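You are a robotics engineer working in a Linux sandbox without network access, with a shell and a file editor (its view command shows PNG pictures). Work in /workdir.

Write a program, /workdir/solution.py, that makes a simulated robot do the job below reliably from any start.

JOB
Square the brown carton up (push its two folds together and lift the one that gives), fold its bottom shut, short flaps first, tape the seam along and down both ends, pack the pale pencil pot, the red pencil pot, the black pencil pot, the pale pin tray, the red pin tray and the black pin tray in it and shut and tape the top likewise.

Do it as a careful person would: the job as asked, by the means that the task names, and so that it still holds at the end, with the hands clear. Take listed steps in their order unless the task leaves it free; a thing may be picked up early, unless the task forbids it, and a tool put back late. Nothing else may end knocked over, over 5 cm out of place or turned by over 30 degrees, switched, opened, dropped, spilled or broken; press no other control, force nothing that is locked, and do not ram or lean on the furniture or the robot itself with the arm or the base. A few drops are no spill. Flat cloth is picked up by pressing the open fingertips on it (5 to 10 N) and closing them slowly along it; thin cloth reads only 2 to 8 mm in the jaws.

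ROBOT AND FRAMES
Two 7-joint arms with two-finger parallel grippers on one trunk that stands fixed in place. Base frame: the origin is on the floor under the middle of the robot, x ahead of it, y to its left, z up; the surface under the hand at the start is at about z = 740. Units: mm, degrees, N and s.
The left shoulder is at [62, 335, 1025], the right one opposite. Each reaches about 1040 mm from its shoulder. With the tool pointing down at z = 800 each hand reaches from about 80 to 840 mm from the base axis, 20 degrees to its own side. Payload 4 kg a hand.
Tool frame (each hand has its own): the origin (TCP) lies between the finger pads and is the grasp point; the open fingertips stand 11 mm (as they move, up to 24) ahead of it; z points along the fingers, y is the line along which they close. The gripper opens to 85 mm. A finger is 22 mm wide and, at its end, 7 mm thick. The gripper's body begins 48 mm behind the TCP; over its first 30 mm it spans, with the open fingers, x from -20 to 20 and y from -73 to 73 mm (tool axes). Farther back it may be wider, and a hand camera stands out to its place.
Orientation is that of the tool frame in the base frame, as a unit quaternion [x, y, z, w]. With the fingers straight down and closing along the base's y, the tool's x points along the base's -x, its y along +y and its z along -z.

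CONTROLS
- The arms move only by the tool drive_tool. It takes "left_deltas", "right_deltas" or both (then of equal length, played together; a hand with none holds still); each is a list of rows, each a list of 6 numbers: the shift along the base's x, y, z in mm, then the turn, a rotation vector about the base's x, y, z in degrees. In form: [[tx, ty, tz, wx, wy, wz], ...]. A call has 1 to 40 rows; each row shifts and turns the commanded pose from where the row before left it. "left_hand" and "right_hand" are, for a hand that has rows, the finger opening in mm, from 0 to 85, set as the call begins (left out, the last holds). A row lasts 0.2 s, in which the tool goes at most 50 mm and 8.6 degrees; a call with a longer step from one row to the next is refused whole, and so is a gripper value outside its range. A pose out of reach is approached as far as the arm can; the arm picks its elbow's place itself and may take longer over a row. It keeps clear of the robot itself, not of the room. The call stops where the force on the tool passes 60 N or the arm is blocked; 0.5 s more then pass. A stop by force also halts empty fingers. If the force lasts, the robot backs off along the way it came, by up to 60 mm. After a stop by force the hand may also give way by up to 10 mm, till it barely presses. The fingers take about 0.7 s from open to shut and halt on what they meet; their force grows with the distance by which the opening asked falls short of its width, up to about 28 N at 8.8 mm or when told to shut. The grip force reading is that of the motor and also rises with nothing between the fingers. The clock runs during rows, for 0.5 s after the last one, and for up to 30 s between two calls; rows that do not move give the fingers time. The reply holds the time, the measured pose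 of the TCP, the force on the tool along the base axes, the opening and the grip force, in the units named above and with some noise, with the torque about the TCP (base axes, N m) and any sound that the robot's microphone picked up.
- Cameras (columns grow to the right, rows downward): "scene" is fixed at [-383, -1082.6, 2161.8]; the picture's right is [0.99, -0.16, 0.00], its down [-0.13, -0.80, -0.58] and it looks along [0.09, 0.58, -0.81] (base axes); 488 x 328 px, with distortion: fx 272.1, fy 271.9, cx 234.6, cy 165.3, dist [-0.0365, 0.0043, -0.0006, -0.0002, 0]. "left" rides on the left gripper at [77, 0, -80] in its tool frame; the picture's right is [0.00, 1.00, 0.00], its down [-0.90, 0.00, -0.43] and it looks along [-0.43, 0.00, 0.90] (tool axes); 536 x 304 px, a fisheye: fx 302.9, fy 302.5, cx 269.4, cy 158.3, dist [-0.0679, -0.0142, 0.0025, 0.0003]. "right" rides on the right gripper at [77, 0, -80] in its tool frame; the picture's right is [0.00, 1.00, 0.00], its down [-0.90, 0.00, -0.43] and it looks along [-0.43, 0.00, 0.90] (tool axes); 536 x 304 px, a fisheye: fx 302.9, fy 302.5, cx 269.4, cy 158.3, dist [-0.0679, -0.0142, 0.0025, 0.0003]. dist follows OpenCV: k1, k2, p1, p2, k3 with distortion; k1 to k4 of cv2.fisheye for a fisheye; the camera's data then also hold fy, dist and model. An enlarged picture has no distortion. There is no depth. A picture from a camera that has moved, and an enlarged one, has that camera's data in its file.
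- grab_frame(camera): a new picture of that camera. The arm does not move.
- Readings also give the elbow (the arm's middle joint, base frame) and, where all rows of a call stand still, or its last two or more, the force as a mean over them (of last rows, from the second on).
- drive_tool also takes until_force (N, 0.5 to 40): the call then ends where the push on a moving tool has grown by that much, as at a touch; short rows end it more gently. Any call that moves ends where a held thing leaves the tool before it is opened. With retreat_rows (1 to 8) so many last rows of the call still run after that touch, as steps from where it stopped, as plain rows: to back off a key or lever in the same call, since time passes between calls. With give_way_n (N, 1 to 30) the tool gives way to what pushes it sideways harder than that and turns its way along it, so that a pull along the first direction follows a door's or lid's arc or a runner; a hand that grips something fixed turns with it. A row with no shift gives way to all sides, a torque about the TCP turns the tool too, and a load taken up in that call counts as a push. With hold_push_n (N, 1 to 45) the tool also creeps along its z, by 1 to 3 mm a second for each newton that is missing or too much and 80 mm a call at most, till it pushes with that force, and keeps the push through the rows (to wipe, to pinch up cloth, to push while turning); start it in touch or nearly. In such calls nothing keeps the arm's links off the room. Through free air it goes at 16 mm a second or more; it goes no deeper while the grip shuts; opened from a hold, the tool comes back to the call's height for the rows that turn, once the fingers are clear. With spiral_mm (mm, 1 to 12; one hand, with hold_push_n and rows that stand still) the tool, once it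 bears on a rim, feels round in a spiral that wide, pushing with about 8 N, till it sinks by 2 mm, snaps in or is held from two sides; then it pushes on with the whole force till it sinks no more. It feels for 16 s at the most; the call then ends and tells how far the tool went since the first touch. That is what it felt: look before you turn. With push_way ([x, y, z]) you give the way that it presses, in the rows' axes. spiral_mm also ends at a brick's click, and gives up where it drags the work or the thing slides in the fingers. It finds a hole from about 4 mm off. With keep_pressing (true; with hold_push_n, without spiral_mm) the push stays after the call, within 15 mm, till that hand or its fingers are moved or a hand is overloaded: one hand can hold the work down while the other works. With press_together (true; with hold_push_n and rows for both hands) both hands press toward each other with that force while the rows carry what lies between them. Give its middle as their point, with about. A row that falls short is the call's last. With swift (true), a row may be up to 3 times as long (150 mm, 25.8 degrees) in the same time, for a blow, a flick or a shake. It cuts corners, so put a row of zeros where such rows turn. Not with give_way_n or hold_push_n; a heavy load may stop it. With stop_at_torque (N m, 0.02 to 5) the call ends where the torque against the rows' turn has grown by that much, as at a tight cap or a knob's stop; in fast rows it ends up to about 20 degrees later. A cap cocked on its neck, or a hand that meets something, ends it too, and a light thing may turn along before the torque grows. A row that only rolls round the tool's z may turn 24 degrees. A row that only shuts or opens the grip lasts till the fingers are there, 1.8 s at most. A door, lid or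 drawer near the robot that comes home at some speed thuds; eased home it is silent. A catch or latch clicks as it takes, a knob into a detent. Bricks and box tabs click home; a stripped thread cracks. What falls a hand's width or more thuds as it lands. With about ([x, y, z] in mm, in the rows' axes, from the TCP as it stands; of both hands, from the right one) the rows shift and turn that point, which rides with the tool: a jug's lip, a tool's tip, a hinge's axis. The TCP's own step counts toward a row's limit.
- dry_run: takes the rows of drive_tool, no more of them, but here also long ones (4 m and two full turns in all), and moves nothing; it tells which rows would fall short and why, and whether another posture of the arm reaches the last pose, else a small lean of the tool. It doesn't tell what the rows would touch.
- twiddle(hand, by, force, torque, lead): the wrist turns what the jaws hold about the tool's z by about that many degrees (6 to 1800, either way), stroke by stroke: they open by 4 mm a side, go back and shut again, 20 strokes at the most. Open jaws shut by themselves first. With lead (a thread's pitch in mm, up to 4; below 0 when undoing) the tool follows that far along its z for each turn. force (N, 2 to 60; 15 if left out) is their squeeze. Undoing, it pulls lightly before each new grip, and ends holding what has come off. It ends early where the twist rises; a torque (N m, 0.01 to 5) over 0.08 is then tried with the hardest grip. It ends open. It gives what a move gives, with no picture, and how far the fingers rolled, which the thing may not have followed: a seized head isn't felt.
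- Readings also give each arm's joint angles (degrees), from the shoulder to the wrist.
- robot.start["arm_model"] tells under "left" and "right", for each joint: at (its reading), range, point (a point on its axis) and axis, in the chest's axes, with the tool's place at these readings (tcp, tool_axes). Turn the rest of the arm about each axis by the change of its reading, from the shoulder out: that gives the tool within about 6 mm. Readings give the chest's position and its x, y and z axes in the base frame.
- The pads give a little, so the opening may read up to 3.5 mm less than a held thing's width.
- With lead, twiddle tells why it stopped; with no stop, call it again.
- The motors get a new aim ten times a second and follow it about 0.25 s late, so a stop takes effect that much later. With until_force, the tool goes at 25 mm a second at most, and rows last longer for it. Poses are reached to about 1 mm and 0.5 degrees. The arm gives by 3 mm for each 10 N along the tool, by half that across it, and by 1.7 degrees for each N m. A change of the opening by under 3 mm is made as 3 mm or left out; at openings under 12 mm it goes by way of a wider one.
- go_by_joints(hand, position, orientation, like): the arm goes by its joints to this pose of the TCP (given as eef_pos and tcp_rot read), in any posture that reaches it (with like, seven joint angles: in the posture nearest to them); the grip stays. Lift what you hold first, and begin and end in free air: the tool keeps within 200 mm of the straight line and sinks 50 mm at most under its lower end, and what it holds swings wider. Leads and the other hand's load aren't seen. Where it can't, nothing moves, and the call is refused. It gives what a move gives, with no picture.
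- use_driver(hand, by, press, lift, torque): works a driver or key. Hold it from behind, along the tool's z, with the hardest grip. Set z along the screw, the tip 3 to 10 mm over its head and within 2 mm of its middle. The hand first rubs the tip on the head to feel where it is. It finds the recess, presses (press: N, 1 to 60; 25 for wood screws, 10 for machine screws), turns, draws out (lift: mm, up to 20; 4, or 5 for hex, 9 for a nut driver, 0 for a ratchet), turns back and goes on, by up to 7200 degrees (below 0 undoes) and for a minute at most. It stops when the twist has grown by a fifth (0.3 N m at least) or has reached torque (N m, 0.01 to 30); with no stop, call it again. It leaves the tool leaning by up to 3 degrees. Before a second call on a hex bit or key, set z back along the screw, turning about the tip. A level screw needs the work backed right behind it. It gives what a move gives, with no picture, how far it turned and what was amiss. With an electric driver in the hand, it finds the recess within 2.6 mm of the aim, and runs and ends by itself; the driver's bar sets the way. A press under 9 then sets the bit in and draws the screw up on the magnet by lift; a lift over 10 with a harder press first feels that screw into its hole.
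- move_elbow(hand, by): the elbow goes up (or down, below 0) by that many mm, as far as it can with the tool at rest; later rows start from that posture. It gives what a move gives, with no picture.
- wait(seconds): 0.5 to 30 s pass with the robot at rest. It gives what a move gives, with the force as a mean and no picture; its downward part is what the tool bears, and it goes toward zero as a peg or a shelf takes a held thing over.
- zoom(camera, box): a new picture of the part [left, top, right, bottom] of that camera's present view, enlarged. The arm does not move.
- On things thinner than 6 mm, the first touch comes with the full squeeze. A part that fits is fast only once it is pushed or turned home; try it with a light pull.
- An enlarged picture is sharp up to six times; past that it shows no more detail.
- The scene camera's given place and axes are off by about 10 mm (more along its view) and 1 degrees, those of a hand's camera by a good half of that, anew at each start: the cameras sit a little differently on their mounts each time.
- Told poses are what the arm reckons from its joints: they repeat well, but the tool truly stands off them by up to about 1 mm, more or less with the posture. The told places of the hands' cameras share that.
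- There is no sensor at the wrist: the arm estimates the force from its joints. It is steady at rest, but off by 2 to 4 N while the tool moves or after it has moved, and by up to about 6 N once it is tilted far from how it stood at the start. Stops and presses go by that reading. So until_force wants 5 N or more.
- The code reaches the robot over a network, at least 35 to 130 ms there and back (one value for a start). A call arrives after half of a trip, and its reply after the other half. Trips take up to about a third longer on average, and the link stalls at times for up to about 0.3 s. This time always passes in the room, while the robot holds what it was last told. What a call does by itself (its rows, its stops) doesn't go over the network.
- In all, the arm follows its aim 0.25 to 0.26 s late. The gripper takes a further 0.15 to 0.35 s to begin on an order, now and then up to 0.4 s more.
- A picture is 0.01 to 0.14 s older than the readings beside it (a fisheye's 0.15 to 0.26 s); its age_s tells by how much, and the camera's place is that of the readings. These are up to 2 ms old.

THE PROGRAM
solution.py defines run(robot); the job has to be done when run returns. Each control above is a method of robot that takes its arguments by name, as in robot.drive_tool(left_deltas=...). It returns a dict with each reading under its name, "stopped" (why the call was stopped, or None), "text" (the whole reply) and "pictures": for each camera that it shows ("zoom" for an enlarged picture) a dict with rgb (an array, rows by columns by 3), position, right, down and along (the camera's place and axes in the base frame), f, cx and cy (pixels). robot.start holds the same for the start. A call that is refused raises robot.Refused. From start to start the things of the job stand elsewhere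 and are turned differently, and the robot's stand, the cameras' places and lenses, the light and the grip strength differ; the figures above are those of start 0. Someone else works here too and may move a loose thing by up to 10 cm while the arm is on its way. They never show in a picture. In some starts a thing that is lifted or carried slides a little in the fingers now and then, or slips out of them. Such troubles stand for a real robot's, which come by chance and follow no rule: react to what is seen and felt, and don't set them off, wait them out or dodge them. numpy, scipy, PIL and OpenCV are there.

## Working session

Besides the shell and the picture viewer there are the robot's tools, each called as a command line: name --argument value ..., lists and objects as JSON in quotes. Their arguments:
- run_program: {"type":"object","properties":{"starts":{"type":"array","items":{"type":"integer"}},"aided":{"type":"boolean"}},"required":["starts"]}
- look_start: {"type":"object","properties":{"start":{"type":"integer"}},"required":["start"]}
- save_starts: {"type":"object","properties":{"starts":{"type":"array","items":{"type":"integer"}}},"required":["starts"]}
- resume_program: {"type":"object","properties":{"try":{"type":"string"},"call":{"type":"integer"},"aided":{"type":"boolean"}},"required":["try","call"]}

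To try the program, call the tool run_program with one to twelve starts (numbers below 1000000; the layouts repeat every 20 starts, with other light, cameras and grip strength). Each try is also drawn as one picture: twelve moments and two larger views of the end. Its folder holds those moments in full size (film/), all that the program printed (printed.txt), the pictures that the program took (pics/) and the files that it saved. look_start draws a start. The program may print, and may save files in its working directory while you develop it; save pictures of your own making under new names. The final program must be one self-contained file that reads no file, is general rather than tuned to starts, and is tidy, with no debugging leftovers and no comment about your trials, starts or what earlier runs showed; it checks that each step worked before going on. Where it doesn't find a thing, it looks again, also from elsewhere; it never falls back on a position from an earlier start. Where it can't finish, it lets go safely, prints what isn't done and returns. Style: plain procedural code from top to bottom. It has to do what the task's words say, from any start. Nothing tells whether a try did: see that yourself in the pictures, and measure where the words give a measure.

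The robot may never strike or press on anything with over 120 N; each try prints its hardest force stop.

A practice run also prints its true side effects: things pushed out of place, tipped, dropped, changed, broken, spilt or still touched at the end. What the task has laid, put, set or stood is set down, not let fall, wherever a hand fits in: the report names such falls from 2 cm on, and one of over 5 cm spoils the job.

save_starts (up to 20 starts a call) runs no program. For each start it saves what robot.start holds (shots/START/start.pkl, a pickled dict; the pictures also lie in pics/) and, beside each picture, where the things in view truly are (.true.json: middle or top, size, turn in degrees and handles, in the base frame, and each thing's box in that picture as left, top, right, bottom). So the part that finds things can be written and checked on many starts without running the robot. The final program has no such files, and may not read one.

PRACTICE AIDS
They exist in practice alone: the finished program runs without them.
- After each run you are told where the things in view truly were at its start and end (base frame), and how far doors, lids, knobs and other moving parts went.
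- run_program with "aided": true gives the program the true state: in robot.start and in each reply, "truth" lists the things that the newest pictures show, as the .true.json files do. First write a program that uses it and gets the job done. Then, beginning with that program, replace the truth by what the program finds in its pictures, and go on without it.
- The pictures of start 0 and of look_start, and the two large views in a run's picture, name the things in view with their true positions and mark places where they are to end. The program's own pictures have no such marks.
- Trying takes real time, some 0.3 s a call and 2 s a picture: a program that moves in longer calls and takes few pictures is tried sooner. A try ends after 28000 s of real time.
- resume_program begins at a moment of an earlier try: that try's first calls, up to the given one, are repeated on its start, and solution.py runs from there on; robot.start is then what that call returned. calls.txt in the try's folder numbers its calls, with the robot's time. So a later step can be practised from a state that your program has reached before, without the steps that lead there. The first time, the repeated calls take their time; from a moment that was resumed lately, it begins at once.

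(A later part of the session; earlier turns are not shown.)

```bash
cd /workdir; cat s/d_plan.py
```

```text
# ---------------------------------------------------------------- poses of the hands at their work

def holding_at(point, rotation, offset):
    """The pose that has the tool-frame offset at the point."""
    return point - rotation @ np.array(offset, float), rotation


def touching(point, normal, rotation, gap=0, finger=0):
    """The pose with the fingertips (or finger -1 or 1 alone) against a surface."""
    slope = np.abs(normal @ rotation)
    stand_off = 11 * slope[0] + (3.5 if finger else gap / 2 + 7) * slope[1]
    return holding_at(point + normal * stand_off, rotation, (0, finger * (gap / 2 + 3.5), tip_reach(gap)))


def view_pose(eye, target, picture_down):
    along = unit(np.subtract(target, eye))
    down = unit(picture_down - along * (picture_down @ along))
    return holding_at(np.array(eye, float), np.column_stack([np.cross(down, along), down, along]) @ CAMERA_AXES.T, CAMERA_AT)


def squaring_pose(hand, place, angle, apart=0):
    """Fingertips at a fold of the flat carton, its walls opened by angle; past square, it tips up."""
    u = heading(place[2])[0]
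    foot = np.array([*place[:2], TABLE]) + u * np.interp(angle, [10, 70], [30, 110])
    squeeze, tipped = np.interp(angle, [2, 10, 25, 60], [10, 8, 3, 1]) - apart, max(0, angle - 82) * 47 / 53
    wall = angle - tipped
    if hand == 'left':
        lean, overlap = np.interp(angle, [15, 80, 100], [6, 15, 28]), 0
        point = foot - u * (220 * cos(tipped) - squeeze + 3 * sin(wall)) + UP * (2.5 + 220 * sin(tipped))
    else:
        lean, overlap = np.interp(angle, [30, 80, 135], [10, -15, 0]), np.interp(angle, [25, 60], [0, 3])
        point = foot + u * (160 * cos(wall) - squeeze + 3 * sin(wall)) + UP * (3.1 + 160 * sin(wall))
    out = SIDE[hand] * u
    return holding_at(point, tool_axes(-UP * cos(lean) - out * sin(lean), out), (-11, 0, tip_reach(50) - overlap))


def dragging_pose(place, away, height):
    """Two fingertips over the flat carton, that far from its middle line."""
    u, v = heading(place[2])
    return touching(np.array([*place[:2], TABLE + height]) + 60 * u + away * v, UP, tool_axes(-UP, v), 85)


def carrying_height(place, goal_name, goal):
    """How high the carton's middle has to go for it to roll, and to pass over what is in its way."""
    corners = np.vstack([solid for thing in others(carton(), 'leaflet').items() for solid in shape(*thing)])
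    in_the_way = any((np.abs((corners - [x, y, 0]) @ turn(UP, yaw))[:, :2] < [135, 175]).all(1).any()
                     for x, y, yaw in between(place[:3], goal[:3]))
    return TABLE + (125 if goal_name == 'upright carton' else 180) + 55 * in_the_way


def carrying_path(hand, name, place, goal_name, goal, style):
    """A hand's path as it presses on an end wall and lifts the carton to goal. To give it a new attitude,
    it rolls it a quarter turn away from the robot."""
    lean, roll = style
    start, end = carton_frame(name, place)[0], carton_frame(goal_name, np.r_[goal[:3], 0])[0]
    u, v = heading(place[2])
    out, back = SIDE[hand] * u, UP * cos(roll) - v * sin(roll)
    rotation = tool_axes(-out * sin(lean) - back * cos(lean), back)
    spot = 110 * out + (25 * UP if name == 'lying carton' else 2 * UP - 25 * v)

    def pose(share, height, stand_off):
        rolled = turn(UP, share * (goal[2] - place[2])) @ turn(u, -90 * share * (goal_name != name))
        middle = np.r_[(start + share * (end - start))[:2], height]
        return holding_at(middle + rolled @ (spot + out * stand_off), rolled @ rotation, (11, 0, tip_reach(SPREAD)))
    top = carrying_height(place, goal_name, goal)
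    return ([pose(0, start[2], 28), pose(0, start[2], -4)] + [pose(share, top, -4) for share in np.linspace(0, 1, 7)]
            + [pose(1, end[2] + 15, -4), pose(1, end[2], -4), pose(1, end[2], 28)])


def top_of(name):
    """The middle of the standing carton's top, at the height of the long flaps' hinges, and u and v."""
    middle, axes = carton_frame(name, now.places[name])
    return middle + HALF_HEIGHT * UP, axes[:, 0], axes[:, 1]


def flap_face(top, out, short, angle, reach):
    """A point of an upper flap, reach from its hinge and folded in by angle, and its outer normal."""
    hinge = top + (112 * out - 4 * UP if short else 82 * out)
    return hinge + reach * (UP * cos(angle) - out * sin(angle)), out * cos(angle) + UP * sin(angle)


def gun_grip(slant):
    """The hand's pose on the handle in the gun's frame, slanted back from the roll's axle."""
    return np.array([-50.0, -17, 2]), tool_axes([sin(slant), 0, -cos(slant)], np.array([1.0, 0, 0]))


def on_lying_gun(place, grip):
    """The hand's pose on the gun as it lies on its plate or, overturned, on its roll."""
    rotation, mirror = turn(UP, place[2]), [1, -1 if len(place) > 3 else 1, 1]
    return np.array([*place[:2], GUN_HEIGHT]) + rotation @ (grip[0] * mirror), rotation @ grip[1]


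def on_taping_gun(roller, u, pitch, grip):
    """The hand's pose with the gun's roller at that point and its handle pitched up from -u."""
    nose, back = u * cos(pitch) - UP * sin(pitch), u * sin(pitch) + UP * cos(pitch)
    rotation = np.column_stack([nose, back, np.cross(nose, back)])
    return roller + rotation @ (grip[0] - ROLLER), rotation @ grip[1]


def rolling_pose(point, normal, u, pitch, grip, force):
    """The hand's pose that presses the roller on the point, allowing for how the arm and the grip give."""
    lever = on_taping_gun(0, u, pitch, grip)[0] / 145
    give = force * (0.35 * normal + np.cross(np.cross(lever, normal), lever))
    return on_taping_gun(point + 12 * normal - give, u, pitch, grip)


def roller_on_wall(top, u, grip, end, height, force, stand_off=0):
    point = top + end * (111.5 + stand_off) * u + height * UP
    return rolling_pose(point, end * u, u, 122 if end > 0 else np.interp(stand_off, [10, 95], [38, 58]), grip, force)


def roller_on_top(top, u, grip, along, pitch, force, stand_off=0):
    return rolling_pose(top + along * u + (2.5 + stand_off) * UP, UP, u, pitch, grip, force)


def taping_path(name, place):
    """The right hand's way, roughly, as it lays a strip of tape."""
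    middle, axes = carton_frame(name, place)
    work = middle + HALF_HEIGHT * UP, axes[:, 0], gun_grip(50)
    return [roller_on_wall(*work, 1, 0, 0, 70), roller_on_wall(*work, 1, -LEG, 8),
            *[roller_on_top(*work, 0, pitch, 8) for pitch in (118, 92, 66, 40)],
            roller_on_top(*work, -101, 38, 8), roller_on_wall(*work, -1, -LEG, 8)]


def steadying_poses(name, place):
    """The left hand's poses that hold the long flaps down for the tape: astride the seam, and beside it."""
    middle, axes = carton_frame(name, place)
    u, v, _ = axes.T
    spot = middle + (HALF_HEIGHT + 1.5) * UP - 60 * u
    return (touching(spot, UP, tool_axes(-UP * cos(35) + u * sin(35), UP), 80),
            touching(spot + 62 * v, UP, tool_axes(0.9 * u - 0.55 * v - UP, v)))


def overturning_path(place, roll):
    """The hand's path as it lifts the overturned gun by the end of its handle till it hangs in line with the
    fingers, rolls it half a turn and lays it down again, its nose first."""
    def about_nose(pose, angle, rise=0):
        return shifted(pose, 282 * (heading(place[2])[0] * (1 - cos(angle)) + UP * sin(angle)) + rise * UP)
    picks = [on_lying_gun(place, (HANDLE_END, gun_grip(42)[1] @ turn(UP, roll * share))) for share in np.linspace(0, 1, 5)]
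    return ([shifted(picks[0], 100 * UP)] + [about_nose(picks[0], angle) for angle in (0, 15, 30, 45)]
            + [about_nose(pose, 50, 60) for pose in picks] + [about_nose(picks[-1], angle) for angle in range(55, -1, -5)])


def laying_path(place):
    """The hand's path as it takes the gun that stands on its edge by its roll, and leans it toward its plate."""
    way = unit(turn(UP, place[2]) @ spin(place[3:]) @ -UP * [1, 1, 0])
    foot = np.r_[shape('tape gun', place)[0].mean(0)[:2], TABLE] + 27 * way
    leans = [turn(np.cross(UP, way), angle) for angle in range(0, 51, 10)]
    poses = [(foot + lean @ (88 * UP - 27 * way), lean @ tool_axes(-UP, heading(place[2])[0])) for lean in leans]
    return [shifted(poses[0], 100 * UP), *poses, shifted(poses[-1], 80 * leans[-1] @ UP)]


def pulling_path(place, shift):
    """The hand's path as two outstretched fingertips drag the gun by the top of its roll."""
    roll = shape('tape gun', place)[0]
    spot = np.r_[roll.mean(0)[:2], roll[:, 2].max()]
    pose = touching(spot, UP, tool_axes(unit((spot - SHOULDER['right']) * [1, 1, 0]) - UP, UP), 45)
    return [shifted(pose, share * shift + rise * UP) for share, rise in ((0, 100), (0, 15), (0, -7), (1, -7), (1, 60))]


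def tipping_path(name, goal, leans, flip):
    """From above a fallen pot or tray, gripped across its width, to goal. On the way the hand's lean changes
    so that the side that lay ahead comes on top."""
    def pose(place, lean):
        u = heading(place[2])[0]
        fingers = u * sin(lean) - UP * cos(lean)
        return shape(name, place)[0].mean(0) - 15 * fingers, tool_axes(fingers, flip * (u * cos(lean) + UP * sin(lean)))
    pick, put = pose(now.places[name], leans[0]), pose(tipped(goal, leans), leans[1])
    return [shifted(pick, 110 * UP), pick, shifted(pick, 110 * UP), shifted(put, 110 * UP), put]


def tipped(place, leans):
    """The place of a fallen pot or tray once the hand has changed its lean so, seen from the hand's side."""
    if leans[0] == leans[1]:
        return place
    return np.r_[place[:3], Rotation.from_matrix(spin([0, -90, 0]) @ spin(place[3:])).as_rotvec(degrees=True)]


def item_grip(name):
    """The hand's pose astride a wall of a pot or tray, in a frame under the thing's middle that is turned
    like the carton it will stand in, and that frame's place in the carton."""
    column = list(ITEMS).index(name) % 3
    row, toward_middle = (44, -4.5) if ITEMS[name] is POT else (-31, 12)
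    position = np.array([(23, 23, -23)[column], toward_middle, ITEMS[name][2] - 20 + tip_reach(0)])
    floor = (8, 4, 8)[column]
    return (position, tool_axes(-UP, np.array([0, toward_middle, 0]))), np.array([(-64, -4, 64)[column], row, floor])


def item_path(name, quarter, goal=None):
    """From above a pot or tray, gripped by one of its walls, to its place in the carton or to goal on the table."""
    (grip, slot), place, carton = item_grip(name), now.places[name], now.places['upright carton']
    at_table, in_carton = turn(UP, place[2] + 90 * quarter), turn(UP, carton[2])
    pick = np.array([*place[:2], TABLE]) + at_table @ grip[0], at_table @ grip[1]
    if goal is None:
        put = np.array([*carton[:2], TABLE]) + in_carton @ (slot + grip[0]), in_carton @ grip[1]
    else:
        put = shifted(pick, np.r_[goal[:2] - place[:2], 0])
    low, high = 85 * UP, (2 * HALF_HEIGHT + FLAP + 25) * UP
    clear_of_leaflet = shifted(pick, [min(0, put[0][0] + 60 - pick[0][0]), 0, 0])
    path = [shifted(pick, 100 * UP), pick, shifted(pick, low)]
    if goal is not None:
        return path + [shifted(clear_of_leaflet, low), shifted(put, low), put]
    way = (clear_of_leaflet[0] - [*carton[:2], 0]) * [1, 1, 0]
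    if np.linalg.norm(way) > 240:
        beside = shifted(clear_of_leaflet, 240 * unit(way) - way)
        path += [shifted(clear_of_leaflet, low), shifted(beside, low)]
    return path + [shifted(path[-1], high - low), shifted(put, high), put]


# ---------------------------------------------------------------- choosing places and grips

def skin(solids):
    """Points spread over the solids' surfaces."""
    points = []
    for solid in solids:
        if len(solid) == 8:
            edges = solid[[4, 2, 1]] - solid[0]
            grid = block(*[np.linspace(0, 1, min(9, int(np.linalg.norm(edge) / 22) + 2)) for edge in edges])
            solid = solid[0] + grid[(grid % 1 == 0).any(1)] @ edges
        points.append(solid)
    return np.vstack(points)


def hand_skin(poses, gap):
    points = skin(hand_blocks(gap))
    return np.vstack([points @ rotation.T + position for position, rotation in poses])


def obstacles(places):
    """The bounding planes of each solid of these things."""
    return [np.unique(ConvexHull(solid).equations.round(3), axis=0)
            for name, place in places.items() for solid in shape(name, place)]


def clearance(points, planes):
    return min((points @ plane[:, :3].T + plane[:, 3]).max(1).min() for plane in planes)


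def crowding(points, planes, room):
    """A cost that is 0 with room to spare and leaps at a touch."""
    clear = clearance(points, planes)
    return (4 * max(0, 1 - clear / room)) ** 2 + 50 * (clear < 1)


def stretch(hand, poses):
    """A cost for poses that bring the wrist too near the shoulder or too far from it."""
    spans = [np.linalg.norm(position - WRIST * rotation[:, 2] - SHOULDER[hand]) for position, rotation in poses]
    return (max(0, 285 - min(spans), max(spans) - 700) / 10) ** 2


def overhang(points):
    """How far the points reach past the table's edge."""
    return (points[:, :2] @ now.table_edges[:, :2].T + now.table_edges[:, 2]).max()


def cheapest(options, preference, *costs):
    """The option with the least sum of its preference and costs, and that sum. Cheap costs come first."""
    queue = sorted((preference(option), 0, i) for i, option in enumerate(options))
    while queue[0][1] < len(costs):
        total, counted, i = queue.pop(0)
        insort(queue, (total + costs[counted](options[i]), counted + 1, i))
    return options[queue[0][2]], queue[0][0]


def between(first, second, count=5):
    return np.linspace(first, second, count)


def apart(first, second):
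    return np.linalg.norm([*(first - second)[:2], 2 * ((first[2] - second[2] + 180) % 360 - 180)])


def sliding(name, goal):
    """A cost for coming too near other things while sliding to goal."""
    place, planes = now.places[name], obstacles(others(name))
    room = min(12, clearance(skin(shape(name, place)), planes)) - 2
    return max(0, room - clearance(skin([s for p in between(place, goal, 9) for s in shape(name, p)]), planes)) ** 2


def handy_place(in_the_way=lambda place: 0):
    """The nearest place to slide the gun to, where it is easy to take up or, if it has fallen, to put right."""
    gun, planes = now.places['tape gun'], obstacles(others('tape gun'))

    def path(place):
        if len(place) > 3:
            return laying_path(place)[1::3] if place[3] < 135 else overturning_path(place, 180)[1::4]
        return [shifted(on_lying_gun(place, gun_grip(50)), rise * UP) for rise in (320, 0)]

    def straight_wrist(place):
        """Where the handle points at the shoulder, the wrist may come to bend the wrong way for taping."""
        bearing = np.degrees(np.arctan2(*(place[:2] - SHOULDER['right'][:2])[::-1]))
        return (max(0, 36 + bearing - place[2]) / 5) ** 2 * (len(place) == 3)

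    def footing(place):
        body = skin(shape('tape gun', place))
        return ((max(0, overhang(body) + 25) / 4) ** 2 + stretch('right', path(place))
                + crowding(np.vstack([body, hand_skin(path(place)[1:], 45)]), planes, 25))
    options = [gun] + [np.r_[gun[:2] + (x, y), yaw, gun[3:]] for x in range(-160, 161, 40) for y in range(-200, 161, 40)
                       for yaw in (np.clip(gun[2], -25, 45), 0, 15, 30)]
    return cheapest(options, lambda p: (p != gun).any() * (1.5 + np.linalg.norm((p - gun)[:3] / [150, 150, 60])),
                    straight_wrist, in_the_way, footing, lambda p: sliding('tape gun', p),
                    lambda p: least_strain('right', path(p)) / 2)[0]


def parking_place():
    """A handy place for the gun that leaves room for the carton."""
    at_fold = hand_skin([squaring_pose('right', now.places['flat carton'], 2, 45)], 50)
    return handy_place(lambda place: (max(0, np.vstack(shape('tape gun', place))[:, 1].max() + 480) / 25) ** 2
                       + crowding(at_fold, obstacles({'tape gun': place}), 10))


def home_place():
    """Where the gun lay at first or, if the carton stands close to that, a little aside."""
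    planes = obstacles(others('tape gun'))

    def footing(place):
        body = skin(shape('tape gun', place))
        return (crowding(np.vstack([body, hand_skin([on_lying_gun(place, gun_grip(0))], 45)]), planes, 18)
                + sliding('tape gun', place) / 4)
    options = [now.gun_home + length * heading(yaw)[0] for length in (0, 9, 18, 27) for yaw in range(0, 360, 30)]
    return cheapest(options, lambda place: apart(place, now.gun_home) / 9, footing)[0]


def way_with_gun(path):
    """Waypoints that take the gun to the start of the path: clear of everything, no higher than need be,
    and turning it the way round that keeps the last joint in its range."""
    planes, bulk = obstacles(others('tape gun')) + [TABLE_TOP], skin(now.load + hand_blocks(22))
    start, present, ways = now.aim['right'], joints_of('right'), []
    short, last_axis = turn_between(start[1], path[0][1]), forward('right', present[None])[3][0, 6]
    rotation_vector = min(short, short - 360 * unit(short + 1e-6),
                          key=lambda way: abs(present[6] + way @ last_axis + 65) + np.linalg.norm(way) / 2)
    for height, bulge in product((860, 900, 940, 990, 1040, 1090, 1150), (0, 80, 160)):
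        first, last = raised('right', start, height)[0], raised('right', path[0], height)[0]
        ways.append([(first + share * (last - first) + [bulge * sin(180 * share), 0, 0],
                      spin(share * rotation_vector) @ start[1]) for share in np.linspace(0, 1, 13)])
    return cheapest(ways, lambda way: (way[6][0][2] - TABLE) / 25 + way[6][0][0] / 40 + stretch('right', way[1:-1]),
                    lambda way: crowding(np.vstack([bulk @ rotation.T + position for position, rotation in way]), planes, 40),
                    lambda way: strain('right', present[None], [start] + way + path)[0] / 2)[0]


def gun_stretch(place):
    """The cost of reaching for the gun from above."""
    return stretch('right', [shifted(on_lying_gun(place, gun_grip(0)), 110 * UP)])


def pulling_shift():
    """The least shift that brings the gun well within reach."""
    def goal(shift):
        return np.r_[place[:2] + shift[:2], place[2:]]
    place = now.places['tape gun']
    return cheapest([length * heading(yaw)[0] for length in (80, 120, 160, 200) for yaw in range(90, 241, 15)],
                    lambda shift: np.linalg.norm(shift) / 40 + gun_stretch(goal(0.6 * shift)),
                    lambda shift: sliding('tape gun', goal(shift)))[0]


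def squared_place(flat):
    """Where the carton will lie on its side once it is squared."""
    return np.r_[flat[:2] + 18 * heading(flat[2])[0][:2], flat[2], 12, np.zeros(8)]


def squaring_place():
    """The nearest place for the flat carton where the fingers get at both folds, and after that at both ends."""
    carton, planes = now.places['flat carton'], obstacles(others('flat carton'))

    def paths(place):
        return {hand: [squaring_pose(hand, place, 2, 16)] + [squaring_pose(hand, place, a) for a in (40, 82, 135)]
                for hand in HANDS}

    def lifting(place):
        ends = 'lying carton', squared_place(place), 'inverted carton', place
        return sum(min(stretch(hand, carrying_path(hand, *ends, style)[:3]) for style in STYLES) for hand in HANDS)

    def dragging(place):
        return sliding('flat carton', place) + (max(0, overhang(skin(shape('flat carton', place))) - 25) / 5) ** 2
    options = [carton + shift for shift in product(range(-60, 61, 15), range(-120, 91, 15), (-20, -10, 0, 10))]
    return cheapest(options, lambda p: (p != carton).any() * (2 + np.linalg.norm((p - carton) / [40, 40, 10])),
                    lambda p: crowding(hand_skin(sum(paths(p).values(), []), 50), planes, 6), lifting, dragging,
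                    lambda p: sum(least_strain(hand, path) for hand, path in paths(p).items()) / 4)[0]


def carrying_style(hand, name, place, goal_name, goal, planes):
    """How the hand best leans and rolls to take the carton to goal, and the cost of that."""
    def path(style):
        return carrying_path(hand, name, place, goal_name, goal, style)
    return cheapest(STYLES, lambda style: (58 - style[0]) / 10 + stretch(hand, path(style)),
                    lambda style: crowding(hand_skin(path(style), SPREAD), planes + [TABLE_TOP], 12),
                    lambda style: least_strain(hand, path(style)[1::3] + path(style)[-1:]) / 2)


def carton_at(x, y, yaw, upper=(0, 0, 0, 0), lower=(0, 0, 0, 0)):
    return np.array([x, y, yaw, 0, *upper, *lower], float)


def resting_place(goal):
    """Where the carton lies on its side on its way to standing upright at goal."""
    return carton_at(*goal[:2] + 35 * heading(goal[2])[1][:2], goal[2], lower=goal[8:])


def taping_reach(place):
    """The cost of taping there: at the left end the right wrist lies far across, near the mast and the left arm."""
    u, v = heading(place[2])
    wrist = place[:2] - (460 * u + 190 * v)[:2]
    room_at_mast = 11 + 0.55 * wrist[0] - 0.4 * wrist[1] - 1.6 * place[2]
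    return ((max(0, 140 - room_at_mast) / 9) ** 2 + (max(0, wrist[1] - 80) / 45) ** 2
            + ((place[0] - 450) / 110) ** 2 + ((place[1] + 300) / 150) ** 2 + ((place[2] + 73) / 20) ** 2)


def work_place(name, goal_name):
    """Where to stand the carton: free all round, fit for taping, and where the hands can take it."""
    place, things = now.places[name], others(name)
    planes, leaflet = obstacles(things), obstacles({'leaflet': things['leaflet']})
    gun_home = obstacles({'tape gun': now.gun_home})
    gun_hand = hand_skin([on_lying_gun(now.gun_home, gun_grip(0))], 45)
    upright = goal_name == 'upright carton'

    def footing(goal):
        body = skin(shape(goal_name, goal))
        above = skin([block((-190, 190), (-170, 170), (75, 200))]) @ turn(UP, goal[2]).T + carton_frame(goal_name, goal)[0]
        cost = taping_reach(goal) + crowding(body, planes, 50 if upright else 25) + crowding(above, leaflet, 15)
        cost += stretch('left', [shifted(pose, 40 * UP) for pose in steadying_poses(goal_name, goal)])
        if upright:
            cost += crowding(skin(shape('lying carton', resting_place(goal))), planes, 15)
            leeway = np.r_[18 * unit(goal[:2] - now.gun_home[:2]), 0]
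            cost += crowding(body + leeway, gun_home, 16) + crowding(gun_hand - leeway, obstacles({goal_name: goal}), 12)
        return cost + max(0, overhang(body) + 20) ** 2

    def carrying(goal):
        stops = [(name, place)] + [('lying carton', resting_place(goal))] * upright + [(goal_name, goal)]
        return sum(carrying_style(hand, *first, *second, planes)[1]
                   for first, second in zip(stops, stops[1:]) for hand in HANDS) / 2
    options = [carton_at(*p, lower=(90 * upright,) * 4)
               for p in product(range(340, 601, 20), range(-420, -59, 20), (-90, -80, -70, -60))]
    options = sorted(sorted(options, key=taping_reach)[:600], key=footing)
    return cheapest([goal for yaw in (-90, -80, -70, -60) for goal in [o for o in options if o[2] == yaw][:4]],
                    footing, lambda goal: least_strain('right', taping_path(goal_name, goal)) / 3, carrying)[0]


def open_place(name, room):
    """A place within both hands' reach for a pot or tray, with that much room round it if there is any."""
    planes = obstacles(others(name))

    def footing(goal):
        body = skin(shape(name, goal))
        return crowding(body, planes, room) + max(0, overhang(body) + 40) ** 2
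    goals = [np.r_[x, y, now.places[name][2:]] for x in range(280, 561, 20) for y in range(-140, 201, 20)]
    return cheapest(goals, lambda goal: np.linalg.norm(goal[:2] - [420, 0]) / 60, footing)[0]


def tipping_choice(name):
    """The hand, the goal, the leans and the camera's side that do best to give a fallen pot or tray a quarter
    turn. Where it lies too close to something for that, it is only moved."""
    planes, place = obstacles(others(name)), open_place(name, 110)
    options = [(hand, np.r_[place[:2], yaw, place[3:]], *way) for hand in HANDS for yaw in range(-180, 180, 30)
               for way in (((-20, 70), 1), ((-45, 45), 1), ((-45, 45), -1), ((0, 0), 1), ((0, 0), -1))]
    return cheapest(options, lambda option: 20 * (option[2] == (0, 0)) + stretch(option[0], tipping_path(name, *option[1:])),
                    lambda option: crowding(hand_skin(tipping_path(name, *option[1:]), 72), planes, 15),
                    lambda option: least_strain(option[0], tipping_path(name, *option[1:])))[0]


def packing_choice(name):
    """The hand and the wall to grip that do best for a pot or tray. Where no hand reaches both the thing
    and the carton, also a place where the left hand leaves it for the right."""
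    planes = obstacles(others(name))
    quarters = range(4) if ITEMS[name] is POT else (1, 3)

    def choice(hands, goal):
        return cheapest([(hand, quarter, goal) for hand in hands for quarter in quarters],
                        lambda option: stretch(option[0], item_path(name, *option[1:])),
                        lambda option: crowding(hand_skin(item_path(name, *option[1:])[:3], 24), planes, 8),
                        lambda option: least_strain(option[0], item_path(name, *option[1:])))
    direct = choice(HANDS, None)
    if direct[1] < 10:
        return direct[0]
    relay = choice(['left'], open_place(name, 50))
    return relay[0] if relay[1] + 6 < direct[1] else direct[0]
```

```bash
cd /workdir; sed -n 1,400p s/e_job.py
```

```text
# ---------------------------------------------------------------- looking

def shoot(hand):
    picture = now.robot.grab_frame(camera=hand)['pictures'][hand]
    return read_picture(hand, picture, {h: (pose_of(h), gap_of(h)) for h in HANDS})


def shoot_from(views):
    """A shot from each of the hands' poses."""
    travel(views, 85, give=120)
    shots = []
    for poses in zip(*views.values()):
        move({hand: [pose] for hand, pose in zip(views, poses)}, rest=1, give=np.inf)
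        shots += [shoot(hand) for hand in views]
    return shots


def shoot_whole_table():
    views = {}
    for hand, middle in (('left', 120), ('right', -380)):
        out = -SIDE[hand]
        views[hand] = [view_pose((x, middle + out * y, z), (to_x, middle + out * to_y, TABLE), -heading(-out * roll)[0])
                       for x, y, z, to_x, to_y, roll in ((420, -60, 1170, 480, 40, 70), (470, 0, 1340, 490, 0, 0),
                                                         (440, 60, 1170, 480, -80, -80), (460, 0, 1170, 420, -70, 0))]
    return shoot_from(views)


def survey():
    """Find the table and all the things on it, and calibrate the cameras on them."""
    shots = shoot_whole_table()
    regions = {'flat carton': ((470, -260, -90), 280, 45), 'tape gun': ((480, -550, 0), 280, 75),
               'leaflet': ((740, -240, -90), 280, 36)}
    regions.update({name: ((480, 140, 0), 400, 45 if size is POT else 90) for name, size in ITEMS.items()})
    now.places = {name: search(name, shots, np.array(region[0], float), *region[1:])[0] for name, region in regions.items()}
    calibrate(shots)
    found = {name: locate(name, shots, *region, trusted=False) for name, region in regions.items()}
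    now.places = {name: place for name, (place, sure) in found.items()}
    calibrate(shots)
    now.table_edges = table_edges(shots)
    for name, (place, sure) in found.items():
        if sure < (0.4 if name == 'leaflet' else SURE):
            look_at(name)
    now.gun_home = now.gun_parking = now.places['tape gun']


def views_of(name, place, offsets):
    """Views of a thing; offsets are outward, away from the robot, and up. Each hand looks at the carton from
    its own side, while the nearer hand alone looks at a small thing, more from above."""
    u, v = heading(place[2] if name in SQUARED else -90)
    hands = [HANDS[int(place[1] < -50)]] if name in LIES else HANDS
    middle = np.array([*place[:2], TABLE + 60])
    return {hand: [view_pose(middle + SIDE[hand] * (out - 190 * (name in LIES)) * u + away * v + up * UP, middle - 25 * v, -v)
                   for out, away, up in offsets] for hand in hands}


def glance(name, hands, tolerance=12):
    """Whether the hands, as they stand, see the thing still in its place. Its place is brought up to date."""
    expected, shots = now.places[name], [shoot(hand) for hand in hands]
    place, sure = locate(name, shots, expected, 130, 90 if name in ITEMS else 45)
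    report(name, place, sure, shots)
    if sure >= SURE:
        now.places[name] = place
    return sure >= GLIMPSED and apart(place, expected) < tolerance


def check_still(name, hands):
    """A last look before the fingers touch the standing carton. Returns its top and its axes."""
    expected = now.places[name]
    if not glance(name, hands):
        raise Failed(f'the {name} is no longer where it was')
    moved = apart(now.places[name], expected) > 4
    now.places[name] = np.r_[(now.places[name] if moved else expected)[:3], expected[3:]]
    return top_of(name)


def look_for(guesses, offset=(210, -30, 400)):
    """Find a thing afresh by the best of the guesses at its name and place, from further places if need be."""
    def rank(name, place, sure):
        """The taped carton looks much the same whichever way up it is, but for where the tape is."""
        return sure + (0.3 * taped_ends(name, place, now.shots).mean() if tumbled and place[4:].max() > 60 else 0)
    tumbled = len(set(SQUARED) & set(dict(guesses))) > 1
    for offsets, span in (([offset], 130), ([(130, -110, 520), (280, 40, 460)], 280), (None, 600)):
        views, found = offsets and views_of(*guesses[0], offsets), []
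        for hand in set(HANDS) - set(views or HANDS):
            stand_by(hand)
        now.shots = shoot_from(views) if views else shoot_whole_table()
        for name, guess in guesses:
            found.append((name, *locate(name, now.shots, guess, span, 180 if name in LIES else 45)))
            report(*found[-1], now.shots)
            if name in LIES and found[-1][2] > 0.92:
                break
        if tumbled:
            best = max(found, key=lambda entry: entry[2])[:2]
            found += [(name, *locate(name, now.shots, in_room_of(best, name, guess), 20, 6)) for name, guess in guesses]
        name, place, sure = max(found, key=lambda entry: rank(*entry))
        report(name, place, sure, [])
        if sure >= (0.4 if name == 'leaflet' else 0.72 if name != now.lost or not views else 0.82):
            now.places = others(*dict(guesses)) | {name: place}
            return name
    raise Failed(f'the {name} is not to be found')


def look_at(name):
    place = now.places[name]
    lies = [np.r_[place[:3], lie] for lie in [()] + LIES.get(name, [])]
    look_for([(name, guess) for guess in [place] + lies[len(place) == 3:] * (name in LIES)])


def come_near(name, plan, gap, **how):
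    """Bring the hands to the start of the paths that plan gives, till the thing is seen to be still in place."""
    for _ in range(4):
        expected, paths = now.places[name], plan()
        travel(paths, gap, **how)
        if glance(name, list(paths)):
            return
        if now.places[name] is expected:
            look_at(name)
            if len(now.places[name]) != len(expected):
                raise Failed(f'the {name} has fallen over')
            if apart(now.places[name], expected) < 12:
                return travel(plan(), gap, **how)
    raise Failed(f'the {name} does not stay in one place')


# ---------------------------------------------------------------- the tape gun

def take(name, hand, width, grip=None):
    """Shut the fingers, which should stop at that width."""
    opening = gap_of(hand)
    set_fingers(hand, 0)
    if not width[0] < gap_of(hand) < width[1]:
        set_fingers(hand, round(min(opening, 85)))
        raise Failed(f'the fingers missed the {name}')
    position, rotation = pose_of(hand)
    now.held, now.holder, now.grip, now.taken_at = name, hand, grip, (position, rotation)
    now.load = [(solid - position) @ rotation for solid in shape(name, now.places[name])]


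def grip_gun(slant, onward=[]):
    grip = gun_grip(slant)

    def path():
        pose = on_lying_gun(now.places['tape gun'], grip)
        return [shifted(pose, 30 * UP - 80 * pose[1][:, 2]), shifted(pose, 40 * UP), pose]
    come_near('tape gun', lambda: {'right': path() + onward}, 45, like=GUN_POSTURE if slant else None)
    move({'right': path()[1:2]}, step=15, rest=1)
    if not glance('tape gun', ['right']):
        raise Failed('the tape gun is no longer under the hand')
    descend({'right': path()[1:]})
    take('tape gun', 'right', (16, 27), grip)


def release_gun(place):
    now.held, now.places['tape gun'] = None, place
    set_fingers('right', 45)
    move({'right': [shifted(now.aim['right'], 70 * UP)]}, step=20)


def find_gun():
    expected = now.places['tape gun']
    if not glance('tape gun', ['right'], 50):
        look_at('tape gun')
        if len(now.places['tape gun']) != len(expected):
            raise Failed('the tape gun has fallen over')


def slide_gun(goal):
    """Slide the gun along the table, if it is not there yet."""
    for _ in range(3):
        if apart(now.places['tape gun'], goal) < 12:
            return
        grip_gun(0, [on_lying_gun(place, gun_grip(0)) for place in between(now.places['tape gun'], goal)])
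        move({'right': [on_lying_gun(place, now.grip) for place in between(now.places['tape gun'], goal)]},
             step=12, swing=4, rest=1)
        release_gun(goal)
        find_gun()
    raise Failed('the tape gun does not go where it should')


def bring_gun(goal):
    """Get the gun to goal: slide it where the way is free, else carry it."""
    if sliding('tape gun', goal):
        slide_gun(handy_place())
        grip_gun(15 if stretch('right', [shifted(on_lying_gun(goal, gun_grip(50)), 80 * UP)]) else 50)
        put_gun_down(goal)
    slide_gun(goal)


def lay_gun_flat():
    """Take the gun that stands on its edge to where there is room, and lay it on its plate."""
    goal = handy_place()
    come_near('tape gun', lambda: {'right': laying_path(now.places['tape gun'])[:2] + laying_path(goal)[1:]}, 85)
    descend({'right': laying_path(now.places['tape gun'])[1:2]})
    take('tape gun', 'right', (40, 68))
    move({'right': [laying_path(place)[1] for place in between(now.places['tape gun'], goal)] + laying_path(goal)[2:-1]},
         step=12, swing=4, rest=1, give=15)
    now.held, now.places['tape gun'] = None, goal[:3]
    set_fingers('right', 85)
    move({'right': laying_path(goal)[-1:]}, step=8, give=15)


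def pull_gun_near():
    shift = pulling_shift()
    come_near('tape gun', lambda: {'right': pulling_path(now.places['tape gun'], shift)}, 45)
    path = pulling_path(now.places['tape gun'], shift)
    descend({'right': path[1:2]}, 10)
    move({'right': path[2:]}, step=6, give=20)
    now.places['tape gun'] = np.r_[now.places['tape gun'][:2] + shift[:2], now.places['tape gun'][2:]]


def turn_gun_over():
    slide_gun(handy_place())
    roll = min((-180, 180), key=lambda roll: least_strain('right', overturning_path(now.places['tape gun'], roll)))
    come_near('tape gun', lambda: {'right': overturning_path(now.places['tape gun'], roll)}, 45)
    path = overturning_path(now.places['tape gun'], roll)
    descend({'right': path[1:2]})
    take('tape gun', 'right', (16, 27))
    move({'right': path[2:-12]}, step=15, swing=7, give=15)
    move({'right': path[-12:]}, step=10, rest=1, give=15)
    release_gun(now.places['tape gun'][:3])


def recover_gun():
    """Get the gun to lie on its plate and within reach, if it has fallen otherwise."""
    for _ in range(5):
        place = now.places['tape gun']
        if len(place) == 3 and not gun_stretch(place):
            return
        stand_by('left')
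        if gun_stretch(place):
            pull_gun_near()
        elif place[3] < 135:
            lay_gun_flat()
        else:
            turn_gun_over()
        look_at('tape gun')
    raise Failed('the tape gun does not come to lie on its plate within reach')


def park_gun():
    now.gun_parking = parking_place()
    slide_gun(now.gun_parking)


def check_grip():
    """See how the gun sits in the fingers, by the red hub of its roll."""
    (position, rotation), shot = pose_of('right'), shoot('right')

    def grip_at(change):
        return now.grip[0] + change[:3], spin(change[3:]) @ now.grip[1]

    def hub(change):
        grip = grip_at(change)
        return [position + (drum(*HUB[:2], 37.5, HUB[2:]) - grip[0]) @ grip[1] @ rotation.T]
    tape = shot.rgb[..., 1] - shot.rgb[..., 2]
    shot.clear[:] = 1
    shot.rgb, level = np.dstack([tape] * 3), 0.4 * np.percentile(np.append(tape[shot.warm > 0.9], 0.5), 80)
    change, sure = fit(hub, np.zeros(6), np.array([10, 1, 8, 1.5, 10, 1.5]), [shot], (16, 9, 4, 2), lambda _: level - tape)
    report('grip', change, sure, [shot], hub(change))
    if sure < 0.5 or gap_of('right') < 16:
        raise Failed('the tape gun has turned in the fingers')
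    now.grip = grip_at(change)


def carry_gun(path):
    way = way_with_gun(path)
    report('height', joints_of('right'), way[6][0][2], [])
    move({'right': way + path[:1]}, step=20, swing=7, rest=1, give=15)
    now.aim['right'] = pose_of('right')


def put_gun_down(place):
    carry_gun([shifted(on_lying_gun(place, now.grip), rise * UP) for rise in (80, 0)])
    with suppress(Failed):
        check_grip()
    pose = on_lying_gun(place, now.grip)
    move({'right': [shifted(pose, -8 * UP)]}, step=5, rest=1, touch=7, give=15)
    release_gun(place)
    find_gun()


# ---------------------------------------------------------------- squaring and turning the carton

def drag_flat_carton(goal):
    """Slide the flat carton with two fingertips pressed on it."""
    def path(away):
        start = now.places['flat carton']
        return ([dragging_pose(start, away, height) for height in (200, 25)]
                + [dragging_pose(place, away, 3) for place in between(start, goal)] + [dragging_pose(goal, away, 25)])
    planes = obstacles(others('flat carton'))
    away = cheapest(range(-85, 86, 17), lambda away: (away + 85) / 100 + stretch('right', path(away)),
                    lambda away: crowding(hand_skin(path(away), 85), planes, 15),
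                    lambda away: least_strain('right', path(away)))[0]
    come_near('flat carton', lambda: {'right': path(away)}, 85)
    move({'right': path(away)[1:2]})
    move({'right': path(away)[2:]}, step=5, swing=2)
    now.places['flat carton'] = goal
    look_at('flat carton')


def square_up():
    """Push the folds together till the walls rise, bend them well past square, and let them come back."""
    def poses(angles, apart=0, rise=0):
        return {hand: [shifted(squaring_pose(hand, now.places['flat carton'], angle, apart), rise * UP) for angle in angles]
                for hand in HANDS}

    def approach():
        for _ in range(2):
            goal = squaring_place()
            if np.array_equal(goal, now.places['flat carton']):
                break
            drag_flat_carton(goal)
        return {hand: poses([2], 16, 150)[hand] + way for hand, way in poses([2, 80, 135]).items()}
    if 'flat carton' not in now.places:
        return
    come_near('flat carton', approach, 50)
    move(poses([2], 16, 30), rest=1)
    if not glance('flat carton', HANDS):
        raise Failed('the flat carton is no longer between the hands')
    descend(poses([2], 16))
    now.outcomes = [('lying carton', squared_place(now.places['flat carton']))]
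    move(poses([2]), step=3, give=15)
    move(poses(np.arange(4, 136, 2.5)), rest=4, give=15)
    move(poses(np.arange(132, 84, -2.5)), rest=1, give=15)
    move(poses([85], 40), step=8)
    if look_for(now.outcomes + [('flat carton', now.places['flat carton'])]) == 'flat carton':
        raise Failed('the carton has fallen flat again')


def attitudes(place):
    """The four ways up that the carton may be once its bottom is taped."""
    return [(name, carton_at(*place[:3], **{end: (90,) * 4})) for name, end in (
        ('lying carton', 'lower'), ('upright carton', 'lower'), ('lying carton', 'upper'), ('inverted carton', 'upper'))]


def squeeze():
    """The force with which the hands press on what is between them."""
    return (force_on('left') - force_on('right')) @ unit(now.aim['left'][0] - now.aim['right'][0]) / 2


def carry(goal_name, goal):
    """Take the carton between both hands to goal."""
    def paths():
        ends = name, now.places[name], goal_name, goal
        return {hand: carrying_path(hand, *ends, styles[hand]) for hand in HANDS}

    def approach():
        planes = obstacles(others(name))
        styles.update({hand: carrying_style(hand, name, now.places[name], goal_name, goal, planes)[0] for hand in HANDS})
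        return {hand: [shifted(path[0], 130 * UP)] + path for hand, path in paths().items()}
    name, styles = carton(), {}
    come_near(name, approach, SPREAD)
    descend({hand: path[:1] for hand, path in paths().items()})
    now.outcomes = attitudes(goal) if now.places[name][4:].max() > 60 else [(goal_name, goal), (name, now.places[name])]
    pressed, *legs, released = [{hand: [path[i]] for hand, path in paths().items()} for i in range(1, 12)]
    free = squeeze()
    move(pressed, step=6, rest=2, give=12)
    for leg in legs:
        report('carry', None, squeeze() - free, [])
        if squeeze() - free < 2.5:
            raise Failed('the carton is not fast between the hands')
        move(leg, step=5 if leg is legs[-1] else 18, swing=5, give=np.inf)
    move(released, step=6, give=12)
    if look_for(now.outcomes) != goal_name or apart(now.places[goal_name], goal) > 60:
        raise Failed('the carton has not come along')


def stand_bottom_up():
    carry('inverted carton', work_place(carton(), 'inverted carton'))


def stand_upright():
    if carton() == 'lying carton' and now.places[carton()][4] > 45:
        stand_bottom_up()
    if carton() == 'inverted carton':
        now.packing_place = work_place(carton(), 'upright carton')
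        carry('lying carton', resting_place(now.packing_place))
    carry('upright carton', now.packing_place)


# ---------------------------------------------------------------- the flaps

def with_flaps(name, *angles):
    return np.r_[now.places[name][:4], angles, now.places[name][8:]]


def look_at_flaps(name, *expected):
    """Find the carton afresh. Returns its upper flaps' angles: left, right, near and far."""
    look_for([(name, with_flaps(name, *(expected or now.places[name][4:8])))])
    now.places[name] = with_flaps(name, *flap_angles(name, now.shots))
    report(name, now.places[name], 0, [])
    return now.places[name][4:8]


def fold_flaps(name):
    """Fold the short flaps in and hold them, then fold the long flaps over them."""
    left, right, near, far = look_at_flaps(name)
    top, u, v = top_of(name)
```

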